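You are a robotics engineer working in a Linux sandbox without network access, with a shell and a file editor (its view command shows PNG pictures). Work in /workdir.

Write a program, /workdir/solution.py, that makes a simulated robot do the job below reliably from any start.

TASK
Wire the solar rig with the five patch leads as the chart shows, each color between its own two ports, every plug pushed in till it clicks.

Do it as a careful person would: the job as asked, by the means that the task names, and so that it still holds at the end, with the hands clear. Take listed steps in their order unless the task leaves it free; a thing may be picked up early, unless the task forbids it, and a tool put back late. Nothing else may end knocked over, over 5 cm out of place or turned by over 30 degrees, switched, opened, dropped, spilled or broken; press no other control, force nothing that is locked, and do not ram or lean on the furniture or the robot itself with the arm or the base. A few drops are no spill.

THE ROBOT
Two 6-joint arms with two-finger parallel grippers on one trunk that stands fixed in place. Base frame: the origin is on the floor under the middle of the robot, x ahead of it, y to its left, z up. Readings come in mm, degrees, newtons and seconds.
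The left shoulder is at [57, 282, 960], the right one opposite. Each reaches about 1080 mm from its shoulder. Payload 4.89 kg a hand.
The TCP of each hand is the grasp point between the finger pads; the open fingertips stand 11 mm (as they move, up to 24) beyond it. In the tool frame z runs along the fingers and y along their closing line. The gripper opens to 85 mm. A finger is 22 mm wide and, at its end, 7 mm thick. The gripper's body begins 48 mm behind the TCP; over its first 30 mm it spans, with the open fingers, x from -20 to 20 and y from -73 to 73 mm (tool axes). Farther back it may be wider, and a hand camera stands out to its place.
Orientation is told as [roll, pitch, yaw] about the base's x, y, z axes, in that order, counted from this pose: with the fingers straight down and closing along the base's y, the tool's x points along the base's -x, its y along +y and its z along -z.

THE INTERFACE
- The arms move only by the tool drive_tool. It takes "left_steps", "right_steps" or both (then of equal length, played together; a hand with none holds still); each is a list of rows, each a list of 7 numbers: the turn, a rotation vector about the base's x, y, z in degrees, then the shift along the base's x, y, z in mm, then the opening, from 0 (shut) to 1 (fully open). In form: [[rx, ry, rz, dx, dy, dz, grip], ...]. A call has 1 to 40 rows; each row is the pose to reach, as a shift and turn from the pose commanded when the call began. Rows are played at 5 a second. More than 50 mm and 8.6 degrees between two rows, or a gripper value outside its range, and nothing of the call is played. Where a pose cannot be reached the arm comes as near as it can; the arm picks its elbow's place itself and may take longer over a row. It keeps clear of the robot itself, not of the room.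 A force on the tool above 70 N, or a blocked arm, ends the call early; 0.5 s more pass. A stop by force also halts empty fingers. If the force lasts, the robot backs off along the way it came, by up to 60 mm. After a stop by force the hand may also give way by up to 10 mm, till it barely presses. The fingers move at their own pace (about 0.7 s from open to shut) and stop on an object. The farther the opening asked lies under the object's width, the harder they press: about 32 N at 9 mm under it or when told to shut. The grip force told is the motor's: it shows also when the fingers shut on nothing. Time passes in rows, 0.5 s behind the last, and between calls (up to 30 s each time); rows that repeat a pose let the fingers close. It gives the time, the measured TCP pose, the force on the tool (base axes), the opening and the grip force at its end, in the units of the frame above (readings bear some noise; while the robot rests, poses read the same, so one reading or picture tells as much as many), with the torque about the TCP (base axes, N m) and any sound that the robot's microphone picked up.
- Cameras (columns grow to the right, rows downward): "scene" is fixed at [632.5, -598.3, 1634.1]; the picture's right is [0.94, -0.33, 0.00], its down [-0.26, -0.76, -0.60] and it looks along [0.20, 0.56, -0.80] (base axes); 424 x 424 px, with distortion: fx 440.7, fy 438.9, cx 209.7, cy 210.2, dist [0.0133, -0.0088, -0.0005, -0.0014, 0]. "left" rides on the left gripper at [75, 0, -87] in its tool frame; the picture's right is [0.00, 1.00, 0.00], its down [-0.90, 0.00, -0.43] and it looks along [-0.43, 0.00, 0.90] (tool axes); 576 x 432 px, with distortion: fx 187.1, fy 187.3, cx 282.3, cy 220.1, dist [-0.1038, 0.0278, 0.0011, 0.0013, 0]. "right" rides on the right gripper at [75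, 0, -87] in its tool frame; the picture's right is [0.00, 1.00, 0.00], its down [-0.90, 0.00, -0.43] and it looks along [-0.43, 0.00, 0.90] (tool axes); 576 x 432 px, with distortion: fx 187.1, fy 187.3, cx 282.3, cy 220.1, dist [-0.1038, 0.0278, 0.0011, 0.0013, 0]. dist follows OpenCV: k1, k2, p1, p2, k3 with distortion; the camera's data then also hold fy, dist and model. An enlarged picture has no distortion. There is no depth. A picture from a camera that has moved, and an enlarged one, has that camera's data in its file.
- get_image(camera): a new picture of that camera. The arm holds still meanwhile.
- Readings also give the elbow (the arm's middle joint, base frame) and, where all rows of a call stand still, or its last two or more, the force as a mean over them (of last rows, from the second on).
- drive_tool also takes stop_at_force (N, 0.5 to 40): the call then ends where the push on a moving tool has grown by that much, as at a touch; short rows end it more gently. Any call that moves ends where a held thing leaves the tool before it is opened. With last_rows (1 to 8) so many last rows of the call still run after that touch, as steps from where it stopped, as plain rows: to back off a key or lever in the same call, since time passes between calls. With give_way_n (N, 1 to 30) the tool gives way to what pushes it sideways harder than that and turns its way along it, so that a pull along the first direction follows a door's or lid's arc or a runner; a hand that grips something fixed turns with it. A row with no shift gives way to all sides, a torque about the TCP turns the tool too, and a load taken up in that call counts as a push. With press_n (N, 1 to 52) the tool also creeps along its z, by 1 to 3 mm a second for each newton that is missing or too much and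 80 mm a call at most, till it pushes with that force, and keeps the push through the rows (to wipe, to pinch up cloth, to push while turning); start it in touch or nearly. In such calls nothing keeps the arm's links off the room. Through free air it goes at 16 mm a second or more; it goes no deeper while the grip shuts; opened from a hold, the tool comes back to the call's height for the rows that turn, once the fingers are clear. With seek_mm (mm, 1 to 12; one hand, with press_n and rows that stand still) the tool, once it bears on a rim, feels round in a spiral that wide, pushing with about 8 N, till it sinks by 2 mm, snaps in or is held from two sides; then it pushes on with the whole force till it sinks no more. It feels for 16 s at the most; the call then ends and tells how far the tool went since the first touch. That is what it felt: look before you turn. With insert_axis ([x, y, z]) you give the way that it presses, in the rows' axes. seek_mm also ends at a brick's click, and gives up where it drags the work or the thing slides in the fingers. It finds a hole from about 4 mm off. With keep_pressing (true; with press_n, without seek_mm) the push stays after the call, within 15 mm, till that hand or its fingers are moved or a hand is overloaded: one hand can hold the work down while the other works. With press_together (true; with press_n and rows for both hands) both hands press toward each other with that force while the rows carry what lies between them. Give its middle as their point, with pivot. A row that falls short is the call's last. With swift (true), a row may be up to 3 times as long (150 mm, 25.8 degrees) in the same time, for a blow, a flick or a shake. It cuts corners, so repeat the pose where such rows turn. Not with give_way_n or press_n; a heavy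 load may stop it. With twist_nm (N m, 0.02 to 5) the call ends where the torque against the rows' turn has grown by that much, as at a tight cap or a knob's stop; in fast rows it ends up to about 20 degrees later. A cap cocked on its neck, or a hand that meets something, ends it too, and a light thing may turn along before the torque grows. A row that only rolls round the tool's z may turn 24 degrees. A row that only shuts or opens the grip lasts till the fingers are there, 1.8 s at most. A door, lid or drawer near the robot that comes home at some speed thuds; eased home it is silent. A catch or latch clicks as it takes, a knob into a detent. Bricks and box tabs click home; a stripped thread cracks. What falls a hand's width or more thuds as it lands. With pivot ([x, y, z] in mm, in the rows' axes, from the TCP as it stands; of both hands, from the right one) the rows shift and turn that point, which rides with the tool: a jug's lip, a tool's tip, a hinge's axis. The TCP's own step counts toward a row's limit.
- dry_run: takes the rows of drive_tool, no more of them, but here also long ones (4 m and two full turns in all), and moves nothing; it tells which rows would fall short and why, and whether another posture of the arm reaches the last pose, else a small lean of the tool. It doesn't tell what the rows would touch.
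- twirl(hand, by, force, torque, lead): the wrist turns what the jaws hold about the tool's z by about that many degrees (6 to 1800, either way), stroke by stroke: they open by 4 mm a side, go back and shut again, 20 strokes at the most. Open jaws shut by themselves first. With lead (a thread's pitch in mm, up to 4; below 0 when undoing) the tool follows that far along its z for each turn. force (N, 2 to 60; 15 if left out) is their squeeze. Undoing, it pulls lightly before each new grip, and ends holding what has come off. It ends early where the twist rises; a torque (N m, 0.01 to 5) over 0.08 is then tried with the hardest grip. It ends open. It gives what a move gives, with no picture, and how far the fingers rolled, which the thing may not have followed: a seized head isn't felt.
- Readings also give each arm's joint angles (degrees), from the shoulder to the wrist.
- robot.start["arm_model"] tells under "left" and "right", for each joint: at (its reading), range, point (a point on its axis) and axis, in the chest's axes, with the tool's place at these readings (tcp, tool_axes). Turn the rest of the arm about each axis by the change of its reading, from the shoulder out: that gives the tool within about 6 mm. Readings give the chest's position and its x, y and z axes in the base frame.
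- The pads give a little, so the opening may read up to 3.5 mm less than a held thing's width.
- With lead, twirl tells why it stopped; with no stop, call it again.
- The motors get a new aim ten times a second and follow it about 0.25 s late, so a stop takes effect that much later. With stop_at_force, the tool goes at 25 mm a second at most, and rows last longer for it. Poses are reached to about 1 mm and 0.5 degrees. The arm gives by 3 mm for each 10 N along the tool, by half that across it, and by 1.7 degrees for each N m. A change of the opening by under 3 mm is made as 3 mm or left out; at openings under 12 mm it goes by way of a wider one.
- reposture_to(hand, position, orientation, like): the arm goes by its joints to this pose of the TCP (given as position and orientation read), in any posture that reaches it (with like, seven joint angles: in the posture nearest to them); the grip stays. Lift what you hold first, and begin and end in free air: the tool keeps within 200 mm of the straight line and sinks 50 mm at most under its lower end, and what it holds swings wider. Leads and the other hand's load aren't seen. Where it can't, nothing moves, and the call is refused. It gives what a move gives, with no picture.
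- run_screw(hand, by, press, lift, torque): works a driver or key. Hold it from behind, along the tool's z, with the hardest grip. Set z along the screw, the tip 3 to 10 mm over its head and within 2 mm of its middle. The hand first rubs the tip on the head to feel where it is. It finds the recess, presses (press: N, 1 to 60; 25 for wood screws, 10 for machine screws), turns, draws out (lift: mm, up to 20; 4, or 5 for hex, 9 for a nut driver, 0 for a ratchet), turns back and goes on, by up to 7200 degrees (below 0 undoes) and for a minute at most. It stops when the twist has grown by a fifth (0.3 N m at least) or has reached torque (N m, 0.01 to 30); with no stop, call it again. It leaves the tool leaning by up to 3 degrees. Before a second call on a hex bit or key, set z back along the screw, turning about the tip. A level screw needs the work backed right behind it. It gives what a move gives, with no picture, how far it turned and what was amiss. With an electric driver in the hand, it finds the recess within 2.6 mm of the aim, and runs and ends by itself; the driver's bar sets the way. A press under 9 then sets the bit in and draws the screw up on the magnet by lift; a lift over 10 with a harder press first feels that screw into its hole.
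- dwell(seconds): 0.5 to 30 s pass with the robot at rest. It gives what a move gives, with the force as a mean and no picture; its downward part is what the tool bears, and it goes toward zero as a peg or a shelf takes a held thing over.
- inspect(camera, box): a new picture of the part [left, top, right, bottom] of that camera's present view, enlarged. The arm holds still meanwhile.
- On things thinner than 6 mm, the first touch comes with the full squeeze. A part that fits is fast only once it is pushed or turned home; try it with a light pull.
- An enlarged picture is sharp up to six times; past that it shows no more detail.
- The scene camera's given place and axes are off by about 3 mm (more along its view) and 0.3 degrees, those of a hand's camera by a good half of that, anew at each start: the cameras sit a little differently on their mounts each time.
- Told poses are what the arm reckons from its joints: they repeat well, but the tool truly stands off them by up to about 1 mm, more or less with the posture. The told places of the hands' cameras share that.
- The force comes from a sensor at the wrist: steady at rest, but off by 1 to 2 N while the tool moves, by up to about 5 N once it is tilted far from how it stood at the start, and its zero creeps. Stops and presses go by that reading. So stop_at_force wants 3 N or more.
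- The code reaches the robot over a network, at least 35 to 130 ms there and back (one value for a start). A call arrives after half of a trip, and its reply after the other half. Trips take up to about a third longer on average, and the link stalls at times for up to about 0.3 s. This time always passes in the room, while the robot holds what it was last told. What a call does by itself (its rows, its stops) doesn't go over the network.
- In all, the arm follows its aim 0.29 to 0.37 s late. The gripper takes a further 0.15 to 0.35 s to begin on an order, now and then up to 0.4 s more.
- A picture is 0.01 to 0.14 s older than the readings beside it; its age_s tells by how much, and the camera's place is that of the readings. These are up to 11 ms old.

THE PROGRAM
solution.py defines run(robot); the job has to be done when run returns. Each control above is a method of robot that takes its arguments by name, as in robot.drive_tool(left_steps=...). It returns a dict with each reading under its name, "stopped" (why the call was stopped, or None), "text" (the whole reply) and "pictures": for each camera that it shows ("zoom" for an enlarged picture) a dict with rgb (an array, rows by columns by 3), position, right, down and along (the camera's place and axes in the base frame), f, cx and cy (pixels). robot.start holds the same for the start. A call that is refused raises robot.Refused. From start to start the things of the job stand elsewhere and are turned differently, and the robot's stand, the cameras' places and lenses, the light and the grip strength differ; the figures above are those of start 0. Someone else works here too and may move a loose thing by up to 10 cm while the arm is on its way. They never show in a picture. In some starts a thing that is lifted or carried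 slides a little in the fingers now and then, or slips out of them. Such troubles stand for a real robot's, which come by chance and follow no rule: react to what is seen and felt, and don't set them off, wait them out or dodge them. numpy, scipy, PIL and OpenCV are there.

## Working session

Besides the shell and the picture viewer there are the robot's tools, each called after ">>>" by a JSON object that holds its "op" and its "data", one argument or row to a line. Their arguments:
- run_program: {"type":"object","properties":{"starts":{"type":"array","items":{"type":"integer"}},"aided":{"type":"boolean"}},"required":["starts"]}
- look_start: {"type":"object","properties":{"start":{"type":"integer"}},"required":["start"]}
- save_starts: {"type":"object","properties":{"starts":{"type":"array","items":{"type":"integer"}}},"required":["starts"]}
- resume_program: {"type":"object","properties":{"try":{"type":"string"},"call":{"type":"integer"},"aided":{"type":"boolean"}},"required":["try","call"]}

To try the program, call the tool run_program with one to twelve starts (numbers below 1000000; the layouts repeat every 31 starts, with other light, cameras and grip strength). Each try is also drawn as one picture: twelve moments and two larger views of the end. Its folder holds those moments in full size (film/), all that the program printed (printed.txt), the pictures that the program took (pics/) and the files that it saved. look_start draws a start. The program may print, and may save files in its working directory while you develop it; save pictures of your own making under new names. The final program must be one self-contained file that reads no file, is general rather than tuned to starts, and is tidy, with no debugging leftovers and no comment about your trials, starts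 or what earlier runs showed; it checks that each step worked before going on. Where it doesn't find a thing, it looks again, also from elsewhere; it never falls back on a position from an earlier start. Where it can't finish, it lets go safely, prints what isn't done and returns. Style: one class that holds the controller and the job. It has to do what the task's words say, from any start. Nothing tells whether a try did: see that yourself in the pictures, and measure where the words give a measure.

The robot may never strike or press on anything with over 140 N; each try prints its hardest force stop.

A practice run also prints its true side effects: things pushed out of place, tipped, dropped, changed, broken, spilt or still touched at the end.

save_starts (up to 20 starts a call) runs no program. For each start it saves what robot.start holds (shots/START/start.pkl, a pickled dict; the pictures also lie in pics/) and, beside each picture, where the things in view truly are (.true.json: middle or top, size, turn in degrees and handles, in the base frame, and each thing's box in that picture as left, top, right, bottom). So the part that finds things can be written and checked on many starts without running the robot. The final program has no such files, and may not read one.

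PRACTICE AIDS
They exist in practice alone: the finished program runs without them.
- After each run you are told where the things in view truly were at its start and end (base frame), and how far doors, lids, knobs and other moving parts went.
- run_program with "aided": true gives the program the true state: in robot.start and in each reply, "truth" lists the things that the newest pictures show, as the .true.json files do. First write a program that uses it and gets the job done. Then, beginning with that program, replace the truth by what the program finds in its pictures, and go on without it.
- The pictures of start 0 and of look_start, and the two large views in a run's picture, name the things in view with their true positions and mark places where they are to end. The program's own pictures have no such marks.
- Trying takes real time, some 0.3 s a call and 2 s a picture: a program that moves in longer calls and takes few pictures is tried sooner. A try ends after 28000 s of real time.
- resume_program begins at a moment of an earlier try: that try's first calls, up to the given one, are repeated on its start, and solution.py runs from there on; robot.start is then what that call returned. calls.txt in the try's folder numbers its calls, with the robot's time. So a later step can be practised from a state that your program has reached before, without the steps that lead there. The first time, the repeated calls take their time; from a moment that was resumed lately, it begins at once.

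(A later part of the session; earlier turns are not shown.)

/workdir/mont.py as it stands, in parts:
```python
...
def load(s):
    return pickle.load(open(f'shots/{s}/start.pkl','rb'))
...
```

```bash
cd /workdir && cat > lib0.py <<'EOF'
import numpy as np, cv2, pickle
from scipy.spatial.transform import Rotation as Rot
R0=np.diag([-1.,1,-1])
def ori(r,p,y): return Rot.from_euler('xyz',[r,p,y],degrees=True).as_matrix()@R0
class H:
    def __init__(s,robot):
        s.r=robot; s.last=robot.start
        s.p={h:np.array(robot.start[h+'_position'],float) for h in('left','right')}
        s.R={h:ori(*robot.start[h+'_orientation']) for h in('left','right')}
        s.g={'left':1.,'right':1.}
        s.n=0
    def move(s,h,p=None,R=None,g=None,step=40,hold=0,**kw):
        p=s.p[h] if p is None else np.array(p,float)
        R=s.R[h] if R is None else R
        g=s.g[h] if g is None else g
        rv=Rot.from_matrix(R@s.R[h].T).as_rotvec(degrees=True); d=p-s.p[h]
        n=int(max(1,np.ceil(np.linalg.norm(d)/step),np.ceil(np.linalg.norm(rv)/8)))
        rows=[[*(rv*k/n),*(d*k/n),g] for k in range(1,n+1)]
        rows+= [rows[-1]]*hold
        rows=[[float(v) for v in r] for r in rows]
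        o=s.r.drive_tool(**{h+'_steps':rows},**kw)
        s.p[h]=p;s.R[h]=R;s.g[h]=g;s.last=o
        print('move',h,np.round(p,1),'->',o[h+'_position'],o[h+'_orientation'],'F',o[h+'_wrist_force'],'w',o[h+'_width'],'stop',o['stopped'], list(o.get('pictures',{}).keys()))
        return o
    def save(s,name,pic,extra=None):
        d=dict(pic); d['extra']=extra
        pickle.dump(d,open(name+'.pkl','wb'))
        cv2.imwrite(name+'.png',pic['rgb'][...,::-1])
EOF
cat lib0.py > solution.py; cat >> solution.py <<'EOF'
def run(robot):
    h=H(robot)
    print(robot.start.keys())
    o=robot.inspect(camera='scene',box=[220,30,410,240]); print(o['text']); print({k:v for k,v in o['pictures']['zoom'].items() if k!='rgb'}, o['pictures']['zoom']['rgb'].shape)
    h.save('z_chart',o['pictures']['zoom'])
    h.move('left',[450,500,1100])
    for i,y in enumerate([-200,-50,100,250]):
        o=h.move('right',[800-0.2*y,y,860],ori(0,-30,12))
        if i==0: print(o['text'])
        o=robot.get_image(camera='right'); h.save(f'v{i}',o['pictures']['right'])
        o=robot.inspect(camera='right',box=[140,100,430,320]); h.save(f'vz{i}',o['pictures']['zoom'])
        print({k:v for k,v in o['pictures']['zoom'].items() if k!='rgb'}, o['pictures']['zoom']['rgb'].shape)
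EOF
```

```text
(no output)
```

>>> {"op": "run_program", "data": {
  "starts": [0],
  "aided": true
}}

```text
start 0: the program ran to its end; ended at 11 s after 14 calls; force stops 0; side effects: none; picture: runs/003_start0/film.png
truly, at the start (base frame, mm): yellow patch lead middle [652.0, 265.0, 743.0]; yellow patch plug middle [703.0, 377.0, 746.0], turned -52.0 degrees; yellow patch plug middle [772.0, 287.0, 746.0], turned -52.0 degrees; red patch lead middle [672.0, 118.0, 744.0]; red patch plug middle [791.0, 150.0, 746.0], turned -105.0 degrees; red patch plug middle [756.0, 14.0, 747.0], turned -118.0 degrees; purple patch lead middle [718.0, 9.0, 743.0]; purple patch plug middle [813.0, 87.0, 746.0], turned -79.0 degrees; purple patch plug middle [835.0, -25.0, 746.0], turned -78.0 degrees; blue patch lead middle [700.0, -164.0, 743.0]; blue patch plug middle [796.0, -85.0, 746.0], turned -78.0 degrees; blue patch plug middle [820.0, -196.0, 746.0], turned -78.0 degrees; green patch lead middle [759.0, -359.0, 743.0]; green patch plug middle [845.0, -272.0, 745.0], turned -72.0 degrees; green patch plug middle [880.0, -380.0, 745.0], turned -72.0 degrees; black jack insert middle [687.0, 515.0, 758.0], turned -78.0 degrees
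truly, at the end (base frame, mm): yellow patch lead middle [652.0, 265.0, 743.0]; yellow patch plug middle [703.0, 377.0, 746.0], turned -52.0 degrees; yellow patch plug middle [772.0, 287.0, 746.0], turned -52.0 degrees; red patch lead middle [672.0, 118.0, 744.0]; red patch plug middle [791.0, 150.0, 746.0], turned -105.0 degrees; red patch plug middle [756.0, 14.0, 747.0], turned -118.0 degrees; purple patch lead middle [718.0, 9.0, 743.0]; purple patch plug middle [813.0, 87.0, 746.0], turned -79.0 degrees; purple patch plug middle [835.0, -25.0, 746.0], turned -78.0 degrees; blue patch lead middle [700.0, -164.0, 743.0]; blue patch plug middle [796.0, -85.0, 746.0], turned -78.0 degrees; blue patch plug middle [820.0, -196.0, 746.0], turned -78.0 degrees; green patch lead middle [759.0, -359.0, 743.0]; green patch plug middle [845.0, -272.0, 745.0], turned -72.0 degrees; green patch plug middle [880.0, -380.0, 745.0], turned -72.0 degrees; black jack insert middle [687.0, 515.0, 758.0], turned -78.0 degrees
]), 'right': array([ 0.9439, -0.3303,  0.    ]), 'down': array([-0.2649, -0.757 , -0.5973]), 'along': array([ 0.1973,  0.5637, -0.8021]), 'f': 888.1, 'cx': -0.3, 'cy': 363.6, 'age_s': 0.022} (424, 424, 3)
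move left [ 450.  500. 1100.] -> [449.6, 499.6, 1099.6] [0.0, -0.2, -0.2] F [0.0, -0.2, -0.1] w 85.1 stop None []
move right [ 840. -200.  860.] -> [840.0, -200.1, 859.8] [0.2, -29.8, 11.8] F [-2.1, 0.2, 0.8] w 85.1 stop None []
clock: 5.1
left_position: [449.7, 499.6, 1099.9]
left_orientation: [0.2, -0.1, -0.2]
left_wrist_force: [0.1, 0.1, -0.4]
left_wrist_torque: [-0.01, 0.02, -0.01]
left_width: 85.1
left_gripper_force: 0.1
left_joint angles: [-31.1, -16.0, 0.0, 109.9, 94.1, 90.2, -31.3]
left_elbow: [-37.0, 353.1, 1369.0]
right_position: [840.0, -200.1, 859.8]
right_orientation: [0.2, -29.8, 11.8]
right_wrist_force: [-2.1, 0.2, 0.8]
right_wrist_torque: [-0.12, -0.16, -0.04]
right_width: 85.1
right_gripper_force: 0.1
right_joint angles: [5.1, 42.9, 0.0, 87.0, 159.5, 86.5, -5.8]
right_elbow: [346.9, -387.0, 1271.0]
right joints allow a turn about the tool's z of: [180.0, -170.0]
chest position: [0.0, 0.0, 959.9]
chest axes: [[1.0, 0.0, 0.0], [0.0, 1.0, 0.0], [0.0, 0.0, 1.0]]
{'position': array([ 734.2, -223.8,  898.6]), 'right': array([-0.2062,  0.9785,  0.003 ]), 'down': array([0.5556, 0.1146, 0.8236]), 'along': array([ 0.8055,  0.1714, -0.5672]), 'f': 339.5, 'cx': 283.7, 'cy': 239.1, 'age_s': 0.022} (435, 576, 3)
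move right [810. -50. 860.] -> [810.0, -49.5, 859.7] [0.1, -30.0, 11.8] F [-2.0, -0.2, 0.4] w 85.1 stop None []
{'position': array([704.4, -73. , 899.3]), 'right': array([-0.2062,  0.9786,  0.0023]), 'down': array([0.5545, 0.1148, 0.8242]), 'along': array([ 0.8062,  0.1712, -0.5662]), 'f': 339.5, 'cx': 283.7, 'cy': 239.1, 'age_s': 0.041} (435, 576, 3)
move right [780. 100. 860.] -> [780.4, 99.8, 860.1] [0.1, -30.0, 11.8] F [-1.6, -0.3, 0.4] w 85.1 stop None []
{'position': array([674.5,  76.6, 899. ]), 'right': array([-0.2058,  0.9786,  0.0021]), 'down': array([0.5543, 0.1149, 0.8244]), 'along': array([ 0.8064,  0.1709, -0.5661]), 'f': 339.5, 'cx': 283.7, 'cy': 239.1, 'age_s': 0.046} (435, 576, 3)
move right [750. 250. 860.] -> [749.4, 250.0, 859.6] [0.0, -30.0, 11.8] F [-1.3, 0.2, 0.2] w 85.1 stop None []
{'position': array([644.2, 226.2, 898.8]), 'right': array([-0.2058,  0.9785,  0.0021]), 'down': array([0.5538, 0.1147, 0.8247]), 'along': array([ 0.8068,  0.1709, -0.5655]), 'f': 339.5, 'cx': 283.7, 'cy': 239.1, 'age_s': 0.015} (435, 576, 3)
```

```bash
cd /workdir && ls -R runs/003_start0 | head -80; cat runs/003_start0/calls.txt; head -c 1500 runs/003_start0/printed.txt; ls
```

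```text
runs/003_start0:
calls.txt
film
film.png
pics
printed.txt
solution.py
v0.pkl
v0.png
v1.pkl
v1.png
v2.pkl
v2.png
v3.pkl
v3.png
vz0.pkl
vz0.png
vz1.pkl
vz1.png
vz2.pkl
vz2.png
vz3.pkl
vz3.png
z_chart.pkl
z_chart.png

runs/003_start0/film:
00_0s.png
01_0s.png
02_5s.png
03_5s.png
04_5s.png
05_5s.png
06_10s.png
07_10s.png
08_10s.png
09_10s.png
10_11s.png
11_11s.png

runs/003_start0/pics:
000_left.json
000_left.png
000_right.json
000_right.png
000_scene.json
000_scene.png
001_zoom.json
001_zoom.png
005_right.json
005_right.png
006_zoom.json
006_zoom.png
008_right.json
008_right.png
009_zoom.json
009_zoom.png
011_right.json
011_right.png
012_zoom.json
012_zoom.png
015_right.json
015_right.png
016_zoom.json
016_zoom.png
1 0.1 s inspect
2 2.4 s drive_tool
3 5.1 s drive_tool
4 5.2 s get_image
5 5.3 s inspect
6 7.0 s drive_tool
7 7.1 s get_image
8 7.2 s inspect
9 8.7 s drive_tool
10 8.8 s get_image
11 8.9 s inspect
12 10.5 s drive_tool
13 10.6 s get_image
14 10.7 s inspect
dict_keys(['stopped', 'text', 'clock', 'left_position', 'left_orientation', 'left_wrist_force', 'left_wrist_torque', 'left_width', 'left_gripper_force', 'left_joint angles', 'left_elbow', 'right_position', 'right_orientation', 'right_wrist_force', 'right_wrist_torque', 'right_width', 'right_gripper_force', 'right_joint angles', 'right_elbow', 'chest position', 'chest axes', 'truth', 'pictures', 'arm_model'])
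2.02 times; it has an f, cx and cy of its own
{'position': array([ 632.5, -598.3, 1634.1]), 'right': array([ 0.9439, -0.3303,  0.    ]), 'down': array([-0.2649, -0.757 , -0.5973]), 'along': array([ 0.1973,  0.5637, -0.8021]), 'f': 888.1, 'cx': -0.3, 'cy': 363.6, 'age_s': 0.022} (424, 424, 3)
move left [ 450.  500. 1100.] -> [449.6, 499.6, 1099.6] [0.0, -0.2, -0.2] F [0.0, -0.2, -0.1] w 85.1 stop None []
move right [ 840. -200.  860.] -> [840.0, -200.1, 859.8] [0.2, -29.8, 11.8] F [-2.1, 0.2, 0.8] w 85.1 stop None []
clock: 5.1
left_position: [449.7, 499.6, 1099.9]
left_orientation: [0.2, -0.1, -0.2]
left_wrist_force: [0.1, 0.1, -0.4]
left_wrist_torque: [-0.01, 0.02, -0.01]
left_width: 85.1
left_gripper_force: 0.1
left_joint angles: [-31.1, -16.0, 0.0, 109.9, 94.1, 90.2, -31.3]
left_elbow: [-37.0, 353.1, 1369.0]
right_position: [840.0, -200.1, 859.8]
right_orientation: [0.2, -29.8, 11.8]
right_wrist_force: [-2.1, 0.2, 0.8]
right_wrist_torque: [-0.12, -0.16, -0.04]
right_width: 85.1
right_gripper_force: 0.1
right_joint angles: [5.1, 42.9, 0.0, 87.0, 159.5, 86.5, -5.8]
rightlib0.py
mont.py
pics
runs
shots
solution.py
start0
t1.py
v
```

```bash
cd /workdir && python3 -c "
import cv2,numpy as np
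r='runs/003_start0/'
a=np.hstack([cv2.imread(r+f'v{i}.png') for i in (3,2,1,0)][::-1][:3])
b=np.hstack([cv2.imread(r+f'vz{i}.png')[:432] for i in (0,1,2)])
c=np.hstack([cv2.imread(r+'v3.png'),cv2.imread(r+'vz3.png')[:432],cv2.resize(cv2.imread(r+'z_chart.png'),(576,432))])
cv2.imwrite('v/a.png',np.vstack([a,b,c]))
"
```

```text
(no output)
```

View /workdir/v/a.png

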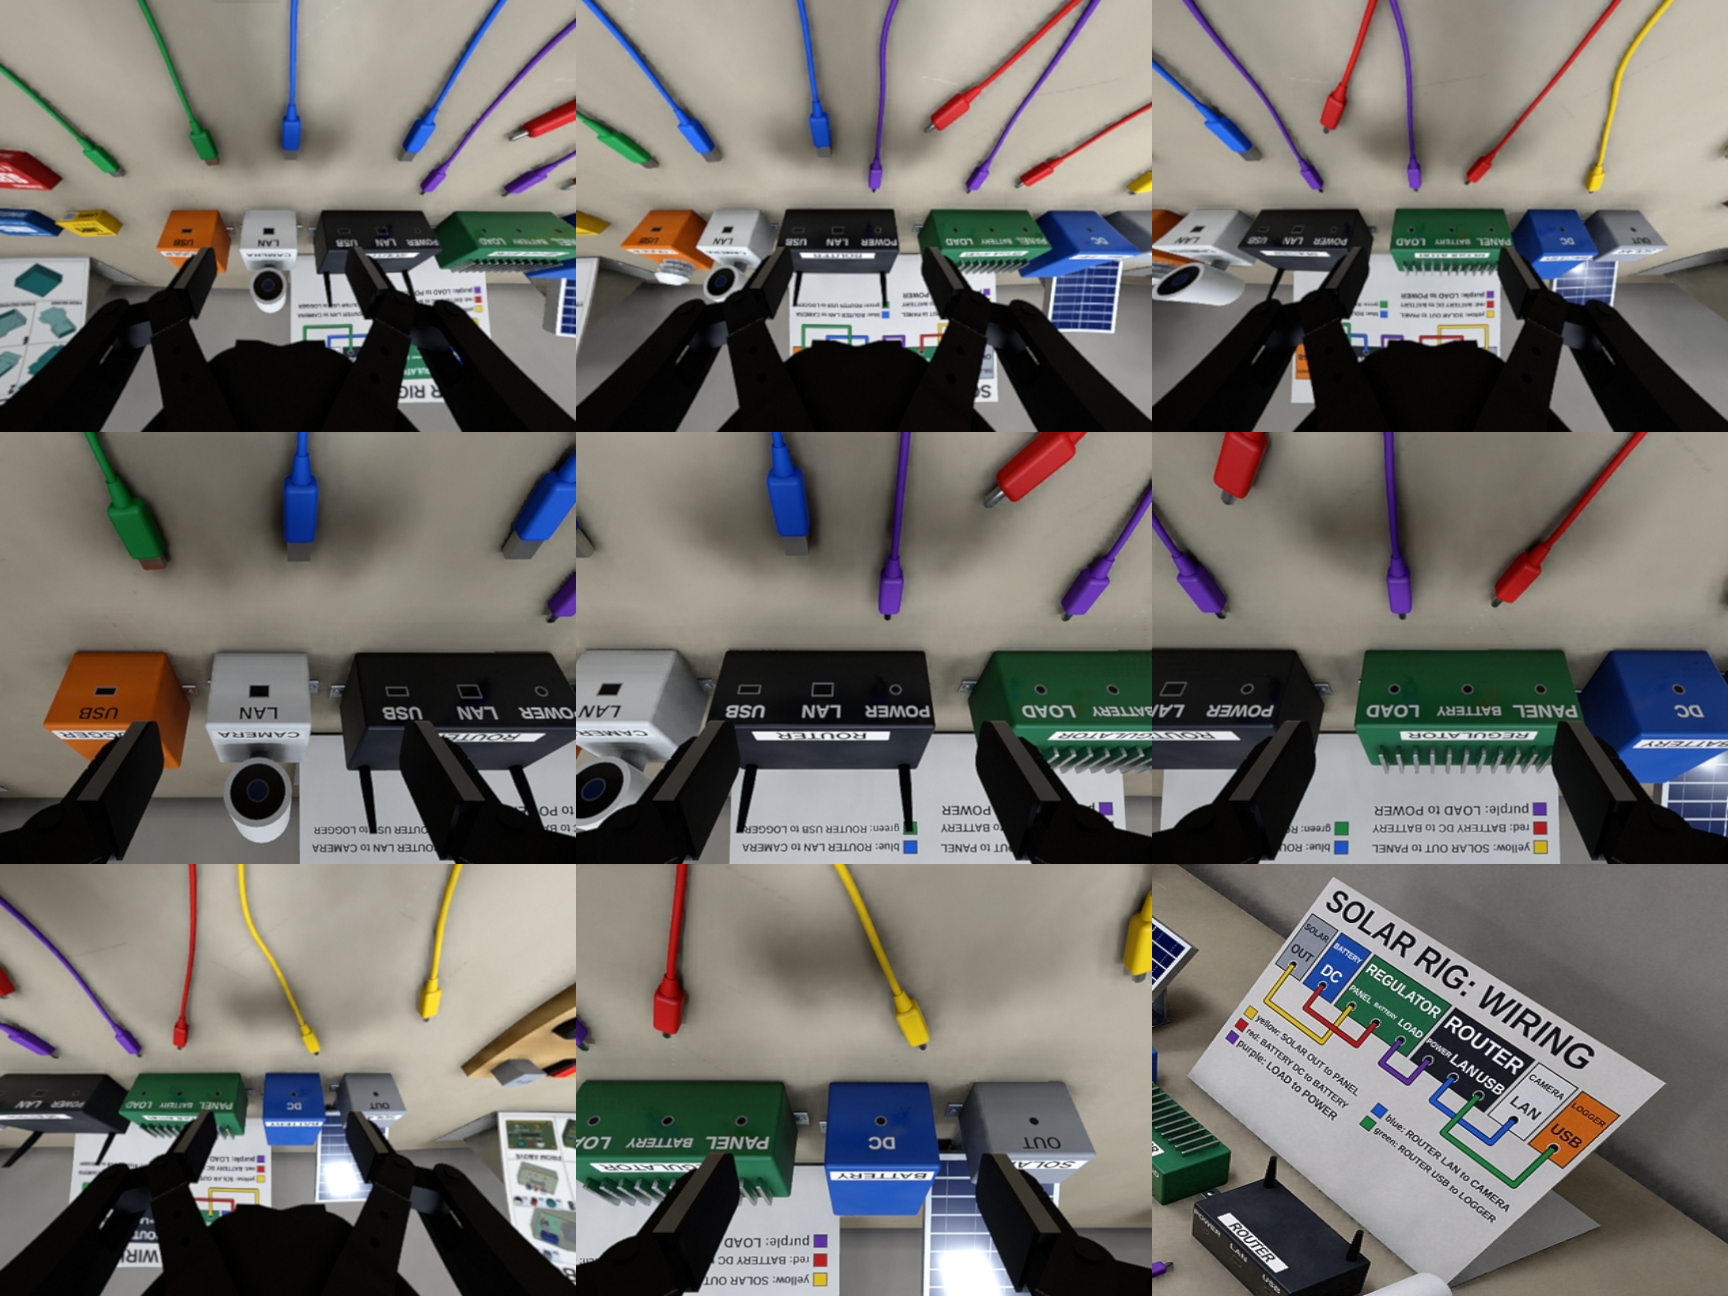

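```bash
cd /workdir && cat > t2.py <<'EOF'
import numpy as np, cv2, pickle
def proj(c,P):
    P=np.asarray(P,float)-c['position']
    x=P@c['right']/(P@c['along']); y=P@c['down']/(P@c['along'])
    if 'dist' in c:
        k1,k2,p1,p2,k3=c['dist']; r2=x*x+y*y; g=1+k1*r2+k2*r2*r2+k3*r2**3
        x,y=x*g+2*p1*x*y+p2*(r2+2*x*x), y*g+p1*(r2+2*y*y)+2*p2*x*y
    return np.stack([c['f']*x+c['cx'],c.get('fy',c['f'])*y+c['cy']],-1)
ims=[]
for s in range(31):
    d=pickle.load(open(f'shots/{s}/start.pkl','rb'))
    c=d['pictures']['scene']
    ys=np.arange(450,-350,-1.7); xs=np.arange(1400,780,-2.4)
    Y,X=np.meshgrid(ys,xs)
    uv=proj(c,np.stack([X,Y,np.full_like(X,790)],-1)).astype(np.float32)
    im=cv2.remap(c['rgb'],uv[...,0],uv[...,1],cv2.INTER_CUBIC)
    cv2.putText(im,str(s),(5,25),0,1,(255,255,0),2)
    ims.append(im)
ims=ims[11:]
cv2.imwrite('v/a.png',np.vstack([np.hstack(ims[k:k+4]) for k in range(0,20,4)])[...,::-1])
EOF
python3 t2.py
```

```text
(no output)
```

View /workdir/v/a.png

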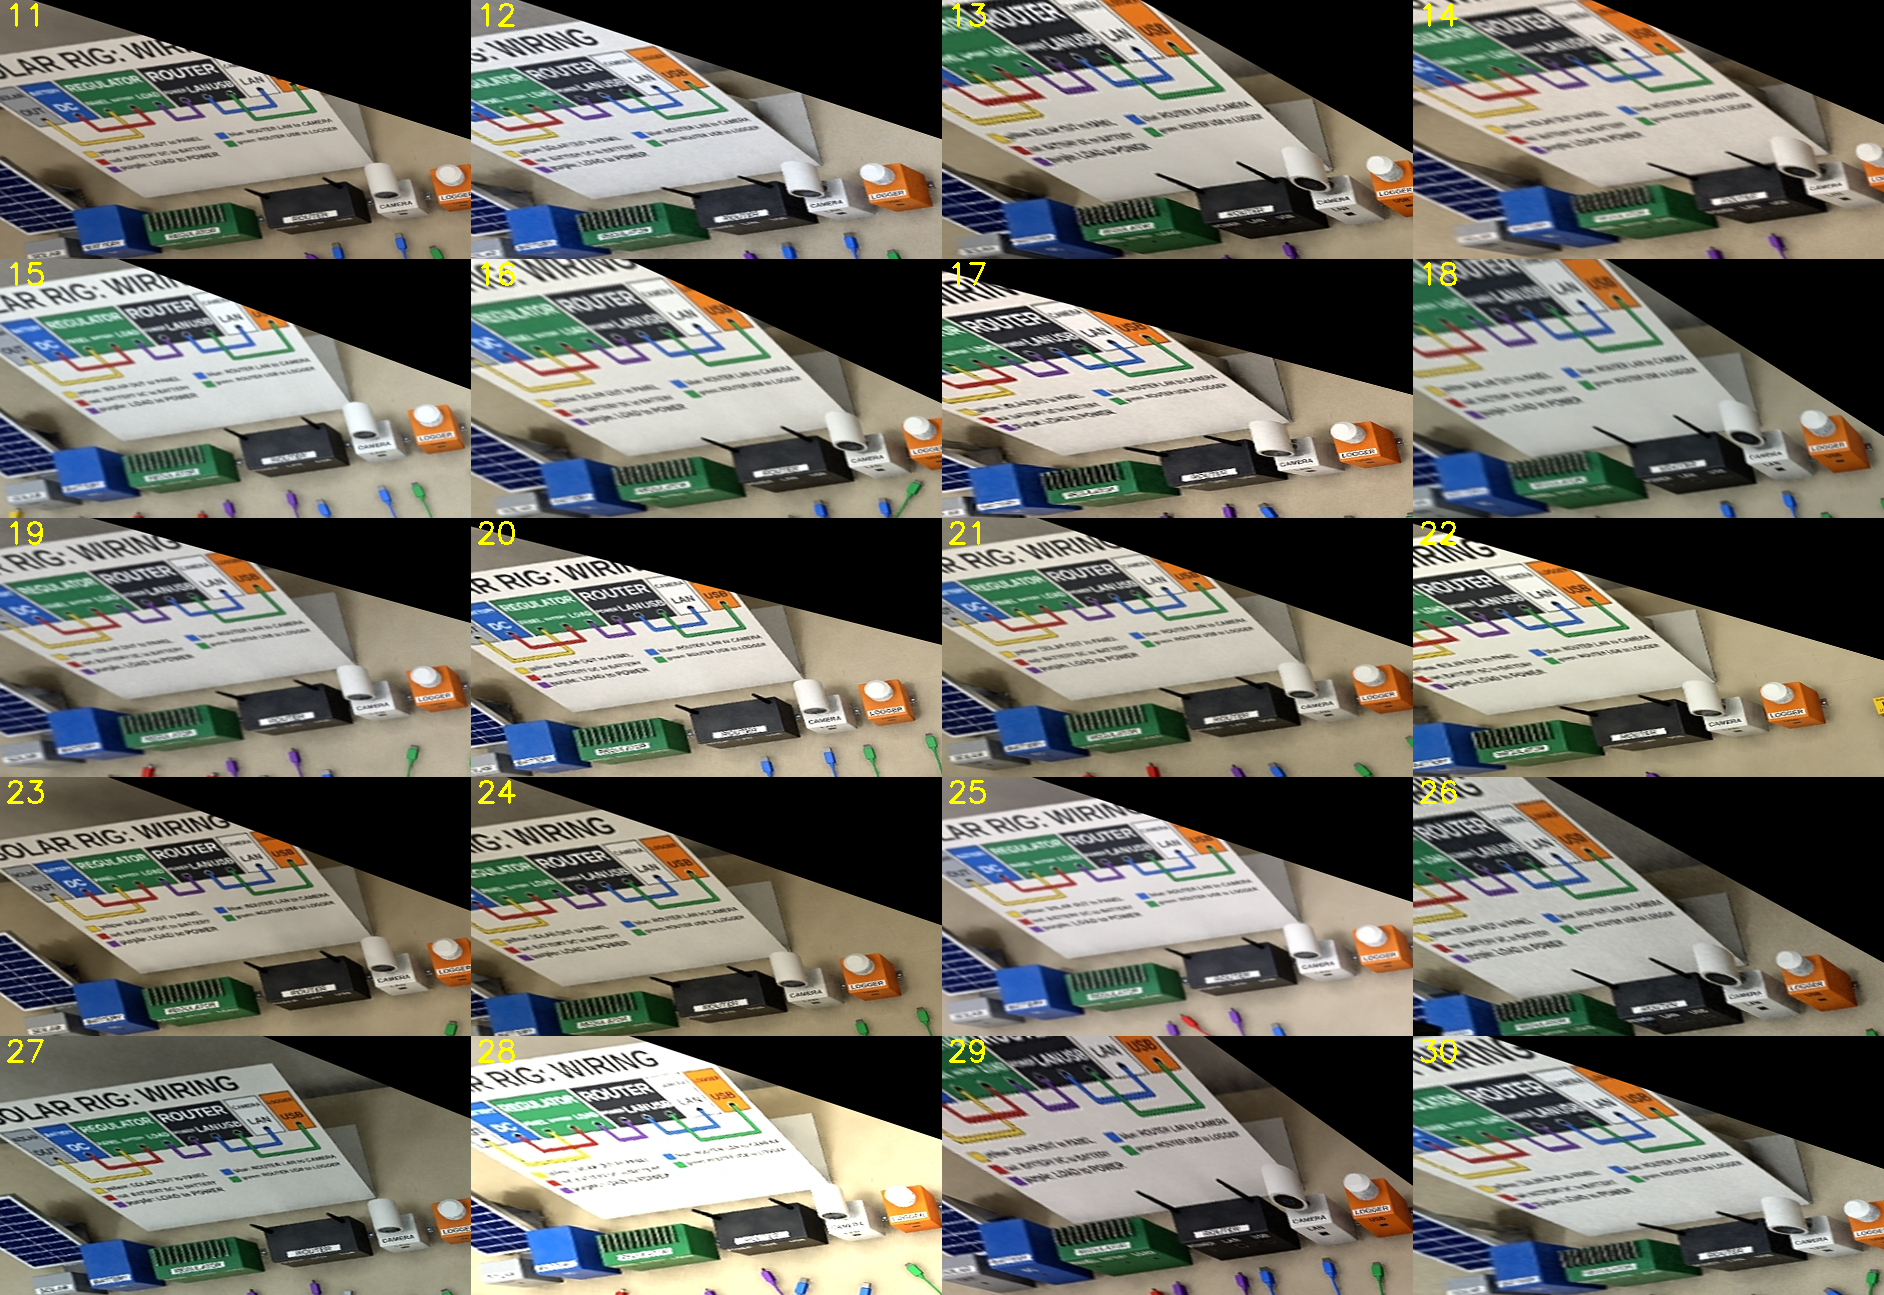

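```bash
cd /workdir && cat >> lib0.py <<'EOF'
def proj(c,P):
    P=np.asarray(P,float)-c['position']
    x=P@c['right']/(P@c['along']); y=P@c['down']/(P@c['along'])
    if 'dist' in c:
        k1,k2,p1,p2,k3=c['dist']; r2=x*x+y*y; g=1+k1*r2+k2*r2*r2+k3*r2**3
        x,y=x*g+2*p1*x*y+p2*(r2+2*x*x), y*g+p1*(r2+2*y*y)+2*p2*x*y
    return np.stack([c['f']*x+c['cx'],c.get('fy',c['f'])*y+c['cy']],-1)
def ray(c,uv):
    uv=np.asarray(uv,float)
    x=(uv[...,0]-c['cx'])/c['f']; y=(uv[...,1]-c['cy'])/c.get('fy',c['f'])
    if 'dist' in c:
        p=cv2.undistortPoints(np.stack([x,y],-1).reshape(-1,1,2),np.eye(3),np.array(c['dist'],float)).reshape(uv.shape)
        x,y=p[...,0],p[...,1]
    d=x[...,None]*c['right']+y[...,None]*c['down']+c['along']
    return d/np.linalg.norm(d,axis=-1,keepdims=True)
def tri(cs,uvs):
    A=np.zeros((3,3));b=np.zeros(3)
    for c,uv in zip(cs,uvs):
        d=ray(c,uv);M=np.eye(3)-np.outer(d,d);A+=M;b+=M@c['position']
    return np.linalg.solve(A,b)
EOF
cat > t3.py <<'EOF'
from lib0 import *
r='runs/003_start0/'
c=[pickle.load(open(r+f'vz{i}.pkl','rb')) for i in range(4)]
print('POWER',tri([c[0],c[1]],[(541,259),(895-576,258)]))
print('LAN',tri([c[0],c[1]],[(469,259),(822-576,258)]))
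print('USB',tri([c[0],c[1]],[(396,259),(749-576,258)]))
print('CAM',tri([c[0],c[1]],[(259,259),(609-576,258)]))
print('LOAD',tri([c[1],c[2]],[(1041-576,257),(1394-1152,257)]))
print('BAT',tri([c[2],c[3]],[(1467-1152,257),(667-576,257)]))
print('DC',tri([c[2],c[3]],[(1679-1152,257),(880-576,257)]))
EOF
python3 t3.py
```

```text
POWER [894.42894863  -7.88910779 777.66760793]
LAN [904.28320101 -57.00539406 777.82911458]
USB [ 915.0290759  -106.03432672  777.44996184]
CAM [ 932.63189173 -198.91017154  778.3681361 ]
LOAD [873.06391991  89.68003424 778.21704828]
BAT [864.35929462 138.70570501 777.72665628]
DC [834.38269316 280.57058655 778.11542314]
```

```bash
cd /workdir && cat lib0.py > solution.py; cat >> solution.py <<'EOF'
def run(robot):
    h=H(robot)
    h.move('left',[450,500,1100])
    a=np.radians(11.8);U=np.array([np.cos(a),np.sin(a),0]);V=np.array([-np.sin(a),np.cos(a),0]);Z=np.array([0,0,1.])
    def zoom(name,P,half=48):
        o=robot.get_image(camera='right'); c=o['pictures']['right']; h.save(name+'_f',c)
        u,v=proj(c,P)
        o=robot.inspect(camera='right',box=[int(u-half),int(v-half*.75),int(u+half),int(v+half*.75)]); h.save(name,o['pictures']['zoom'])
    h.move('right',[800,-280,900],ori(0,-30,11.8))
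    for i,v in enumerate([-476,-386,-291,-241,-191,-91,-41,9,104,189]):
        P=873.7*U+v*V+778*Z
        o=h.move('right',P-45*U+35*Z,ori(0,-30,11.8))
        zoom(f'p{i}',P)
    tr=[t for t in robot.start['truth'] if 'patch plug' in t['name']] if isinstance(robot.start['truth'],list) else None
    print(robot.start['truth'])
    for i,t in enumerate(tr[::2]):
        P=np.array(t['centre'],float)
        h.move('right',h.p['right']*[1,1,0]+[0,0,880])
        h.move('right',P+[0,0,130],ori(0,0,t['yaw']+90))
        h.move('right',P+[0,0,45],ori(0,0,t['yaw']+90))
        zoom(f'q{i}',P,64)
        h.move('right',P+[0,0,130])
        h.move('right',P+[0,0,130],ori(0,0,t['yaw']+90+80))
        h.move('right',P+[0,0,45],ori(0,0,t['yaw']+90+80))
        zoom(f's{i}',P,64)
EOF
```

```text
(no output)
```

>>> {"op": "run_program", "data": {
  "starts": [0],
  "aided": true
}}

```text
start 0: the program crashed; ended at 36 s after 47 calls; force stops 0; side effects: rig regulator is still touched; picture: runs/004_start0/film.png
truly, at the start (base frame, mm): yellow patch lead middle [652.0, 265.0, 743.0]; yellow patch plug middle [703.0, 377.0, 746.0], turned -52.0 degrees; yellow patch plug middle [772.0, 287.0, 746.0], turned -52.0 degrees; red patch lead middle [672.0, 118.0, 744.0]; red patch plug middle [791.0, 150.0, 746.0], turned -105.0 degrees; red patch plug middle [756.0, 14.0, 747.0], turned -118.0 degrees; purple patch lead middle [718.0, 9.0, 743.0]; purple patch plug middle [813.0, 87.0, 746.0], turned -79.0 degrees; purple patch plug middle [835.0, -25.0, 746.0], turned -78.0 degrees; blue patch lead middle [700.0, -164.0, 743.0]; blue patch plug middle [796.0, -85.0, 746.0], turned -78.0 degrees; blue patch plug middle [820.0, -196.0, 746.0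], turned -78.0 degrees; green patch lead middle [759.0, -359.0, 743.0]; green patch plug middle [845.0, -272.0, 745.0], turned -72.0 degrees; green patch plug middle [880.0, -380.0, 745.0], turned -72.0 degrees; black jack insert middle [687.0, 515.0, 758.0], turned -78.0 degrees
truly, at the end (base frame, mm): yellow patch lead middle [652.0, 265.0, 743.0]; yellow patch plug middle [703.0, 377.0, 746.0], turned -52.0 degrees; yellow patch plug middle [772.0, 287.0, 746.0], turned -52.0 degrees; red patch lead middle [672.0, 118.0, 744.0]; red patch plug middle [791.0, 150.0, 746.0], turned -105.0 degrees; red patch plug middle [756.0, 14.0, 747.0], turned -118.0 degrees; purple patch lead middle [718.0, 9.0, 743.0]; purple patch plug middle [813.0, 87.0, 746.0], turned -79.0 degrees; purple patch plug middle [835.0, -25.0, 746.0], turned -78.0 degrees; blue patch lead middle [700.0, -164.0, 743.0]; blue patch plug middle [796.0, -85.0, 746.0], turned -78.0 degrees; blue patch plug middle [820.0, -196.0, 746.0], turned -78.0 degrees; green patch lead middle [759.0, -359.0, 743.0]; green patch plug middle [845.0, -272.0, 745.0], turned -72.0 degrees; green patch plug middle [880.0, -380.0, 745.0], turned -72.0 degrees; wiring chart middle [1119.0, 91.0, 873.0], turned -78.0 degrees
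820.0, -196.0, 746.0], 'size': [15.0, 13.0, 51.0], 'yaw': -78.0, 'tilt': 90, 'foot_top_z': [740.0, 753.0]}, {'name': 'green patch lead', 'centre': [759.0, -359.0, 743.0], 'corners': [[698.0, -343.0, 742.0], [717.0, -410.0, 742.0], [859.0, -387.0, 745.0], [824.0, -278.0, 745.0]], 'top_z': 746.0}, {'name': 'green patch plug', 'centre': [845.0, -272.0, 745.0], 'size': [17.0, 11.0, 47.0], 'yaw': -72.0, 'tilt': 90, 'foot_top_z': [740.0, 751.0]}, {'name': 'green patch plug', 'centre': [880.0, -380.0, 745.0], 'size': [17.0, 11.0, 47.0], 'yaw': -72.0, 'tilt': 90, 'foot_top_z': [740.0, 751.0]}, {'name': 'black jack insert', 'centre': [687.0, 515.0, 758.0], 'size': [22.0, 22.0, 24.0], 'yaw': -78.0, 'tilt': 0, 'foot_top_z': [746.0, 770.0]}]
move right [772.5 354.5 880. ] -> [783.3, 290.1, 868.8] [0.5, -30.3, 11.7] F [-1.8, 0.6, -0.1] w 85.1 stop None []
move right [703. 377. 876.] -> [774.7, 290.4, 867.6] [-0.3, -27.4, 14.8] F [-1.7, 0.2, 0.2] w 85.1 stop None []
move right [703. 377. 791.] -> [774.7, 290.4, 783.7] [-0.3, -27.4, 14.7] F [-1.8, -0.1, 0.5] w 85.1 stop None []
move right [703. 377. 876.] -> [774.6, 290.8, 867.8] [-0.2, -27.6, 14.7] F [-1.3, 0.2, -0.1] w 85.1 stop None []
move right [703. 377. 876.] -> [773.9, 289.6, 867.6] [-0.4, -27.9, 80.4] F [-1.6, 1.4, 0.5] w 85.1 stop None []
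move right [703. 377. 791.] -> [773.8, 290.2, 783.2] [-0.4, -27.9, 80.3] F [-1.6, 1.5, 0.6] w 85.1 stop None []
move right [703. 377. 880.] -> [773.6, 289.8, 872.0] [-0.5, -27.9, 80.3] F [-1.6, 1.2, 0.0] w 85.1 stop None []
move right [791. 150. 876.] -> [855.2, 75.5, 868.1] [-0.1, -27.7, -45.0] F [-0.4, -1.4, -0.9] w 85.1 stop None []
move right [791. 150. 791.] -> [863.2, 80.9, 813.2] [4.6, -28.2, -47.4] F [4.4, -1.0, 44.2] w 85.1 stop None []
Traceback (most recent call last):
  File "solution.py", line 69, in run
    zoom(f'q{i}',P,64)
    ~~~~^^^^^^^^^^^^^^
  File "solution.py", line 56, in zoom
    o=robot.inspect(camera='right',box=[int(u-half),int(v-half*.75),int(u+half),int(v+half*.75)]); h.save(name,o['pictures']['zoom'])
Refused: -31 is not a number from 0 to 432
```

```bash
cd /workdir && grep ^move runs/004_start0/printed.txt | head -14; python3 -c "
import cv2,numpy as np
r='runs/004_start0/'
ims=[cv2.imread(r+f'p{i}.png')[:432][::-1,::-1] for i in range(9)]
cv2.imwrite('v/a.png',np.vstack([np.hstack(ims[k:k+3]) for k in (0,3,6)]))
"
```

```text
move left [ 450.  500. 1100.] -> [449.3, 499.7, 1099.7] [0.0, -0.2, -0.1] F [-0.1, 0.2, 0.0] w 85.1 stop None []
move right [ 800. -280.  900.] -> [800.0, -280.5, 899.6] [0.1, -29.9, 11.9] F [-2.0, 0.5, 0.0] w 85.1 stop None []
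move right [ 908.5 -296.5  813. ] -> [908.2, -296.9, 812.8] [0.0, -29.8, 12.0] F [-1.9, 0.5, 0.1] w 85.1 stop None []
move right [ 890.1 -208.4  813. ] -> [890.1, -208.3, 813.2] [-0.1, -30.0, 11.9] F [-1.5, 0.1, 0.1] w 85.1 stop None []
move right [ 870.7 -115.4  813. ] -> [870.6, -115.8, 812.7] [-0.1, -30.0, 11.9] F [-1.9, 0.2, -0.4] w 85.1 stop None []
move right [860.5 -66.4 813. ] -> [860.9, -66.9, 813.1] [-0.1, -30.0, 11.9] F [-1.9, 0.4, -0.3] w 85.1 stop None []
move right [850.2 -17.5 813. ] -> [849.9, -17.9, 812.4] [-0.1, -29.9, 12.0] F [-1.7, -0.1, -0.1] w 85.1 stop None []
move right [829.8  80.4 813. ] -> [829.6, 80.6, 813.2] [-0.1, -30.0, 11.9] F [-1.7, 0.3, -0.1] w 85.1 stop None []
move right [819.6 129.3 813. ] -> [819.6, 128.8, 812.4] [-0.1, -30.0, 12.0] F [-2.0, -0.3, 0.1] w 85.1 stop None []
move right [809.3 178.3 813. ] -> [809.2, 178.0, 813.4] [-0.1, -30.0, 11.9] F [-1.2, 0.2, 0.1] w 85.1 stop None []
move right [789.9 271.3 813. ] -> [790.3, 270.5, 812.9] [-0.2, -29.9, 11.9] F [-1.5, 0.3, -0.1] w 85.1 stop None []
move right [772.5 354.5 813. ] -> [784.4, 291.7, 812.4] [-0.1, -30.0, 12.0] F [-1.8, 0.4, 0.3] w 85.1 stop None []
move right [772.5 354.5 880. ] -> [783.3, 290.1, 868.8] [0.5, -30.3, 11.7] F [-1.8, 0.6, -0.1] w 85.1 stop None []
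move right [703. 377. 876.] -> [774.7, 290.4, 867.6] [-0.3, -27.4, 14.8] F [-1.7, 0.2, 0.2] w 85.1 stop None []
```

View /workdir/v/a.png

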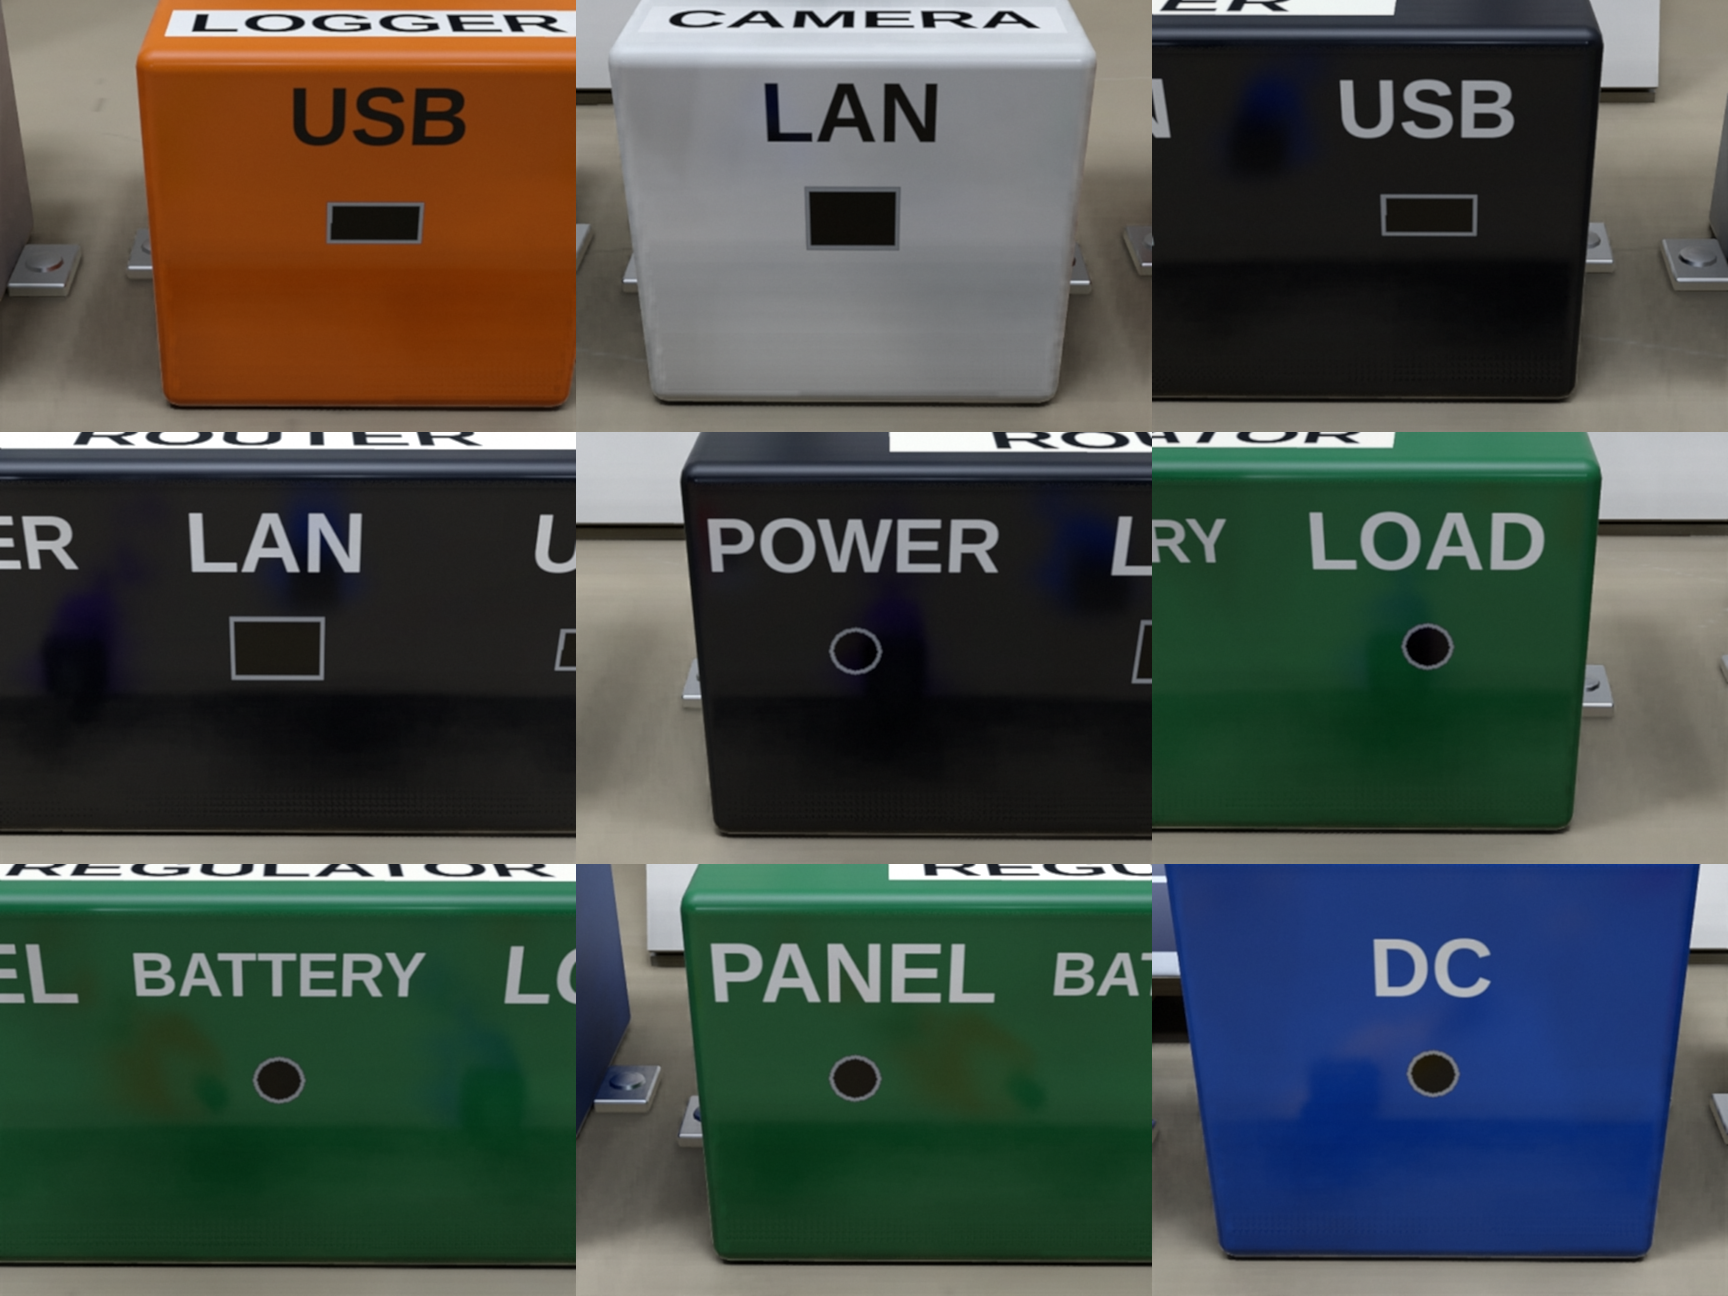

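View /workdir/runs/004_start0/film.png

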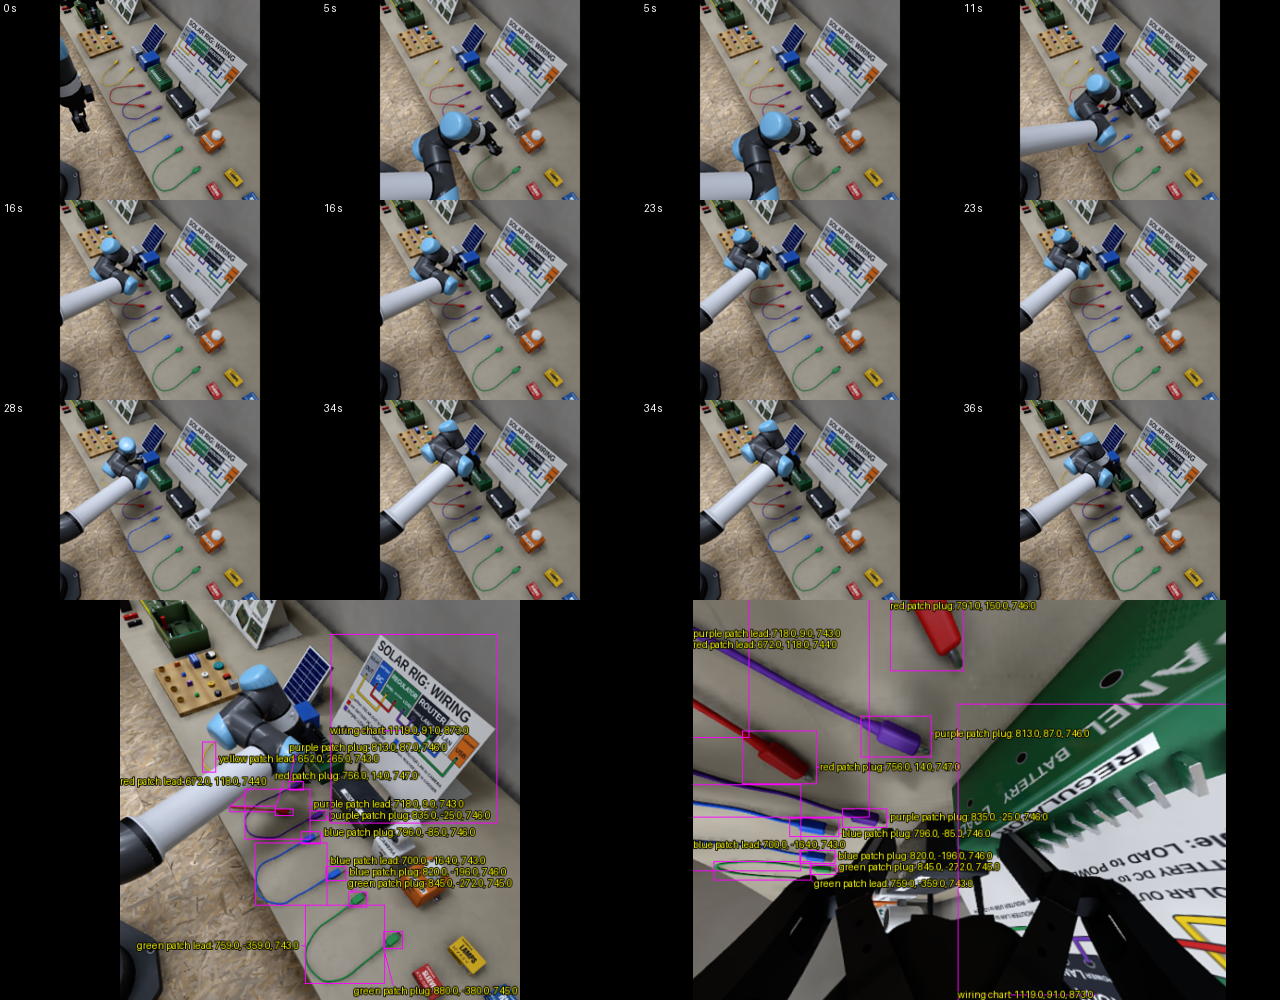

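```bash
cd /workdir && python3 - <<'EOF'
s=open('lib0.py').read()
s=s.replace("""        print('move',h""","""        if o['stopped'] or np.linalg.norm(np.array(o[h+'_position'])-p)>8:
            print(o['text'])
            s.p[h]=np.array(o[h+'_position'],float); s.R[h]=ori(*o[h+'_orientation'])
        print('move',h""")
s=s.replace("""    def save(s""","""    def zoom(s,h,name,P,half=48,full=False):
        o=s.r.get_image(camera=h); c=o['pictures'][h]
        if full: s.save(name+'_f',c)
        u,v=proj(c,P)
        W,Hh=c['rgb'].shape[1],c['rgb'].shape[0]; hv=half*Hh/W
        u=np.clip(u,half,W-half); v=np.clip(v,hv,Hh-hv)
        o=s.r.inspect(camera=h,box=[int(u-half),int(v-hv),int(u+half),int(v+hv)]); s.save(name,o['pictures']['zoom'],{k:v for k,v in o.items() if k!='pictures'})
        return o
    def save(s""")
open('lib0.py','w').write(s)
EOF
cat lib0.py > solution.py; cat >> solution.py <<'EOF'
def run(robot):
    h=H(robot)
    h.move('left',[450,500,1100])
    a=np.radians(11.8);U=np.array([np.cos(a),np.sin(a),0]);V=np.array([-np.sin(a),np.cos(a),0]);Z=np.array([0,0,1.])
    tr=[t for t in robot.start['truth'] if 'patch plug' in t['name']]
    for i,t in enumerate([tr[5],tr[7],tr[9]]):
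        P=np.array(t['centre'],float)
        a=np.radians(t['yaw']+90); D=np.array([np.cos(a),np.sin(a),0])
        h.move('right',h.p['right']*[1,1,0]+[0,0,900])
        h.move('right',P+[0,0,150],ori(0,0,t['yaw']+90))
        h.move('right',P+[0,0,60]+D*10,ori(0,10,t['yaw']+90))
        h.zoom('right',f'q{i}',P,64)
        h.move('right',P+[0,0,150])
        h.move('right',P+[0,0,150],ori(0,0,t['yaw']+90+80))
        h.move('right',P+[0,0,45],ori(0,0,t['yaw']+90+80))
        h.zoom('right',f's{i}',P,64)
        h.move('right',P+[0,0,150])
        h.move('right',P+[0,0,150],ori(0,0,t['yaw']+90),g=0.4)
        h.move('right',P+[0,0,50]-D*2,ori(0,0,t['yaw']+90),g=0.4)
        o=h.move('right',P+[0,0,10]-D*2,stop_at_force=5,step=5)
        z=o['right_position'][2]
        h.move('right',h.p['right']+[0,0,4])
        h.zoom('right',f'o{i}',P,64)
        o=h.move('right',g=0,hold=3); print(o['text'])
        h.zoom('right',f'c{i}',P,64)
        h.move('right',h.p['right']+[0,0,35])
        o=h.zoom('right',f'l{i}',P+[0,0,35],64,True)
        print([x for x in o['truth'] if x['name']==t['name']])
        h.zoom('scene',f'sc{i}',P+[0,0,35],36)
        h.move('right',h.p['right']+[0,0,-35])
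        h.move('right',g=0.4,hold=2)
    h.move('right',h.p['right']*[1,1,0]+[0,0,900])
EOF
```

```text
(no output)
```

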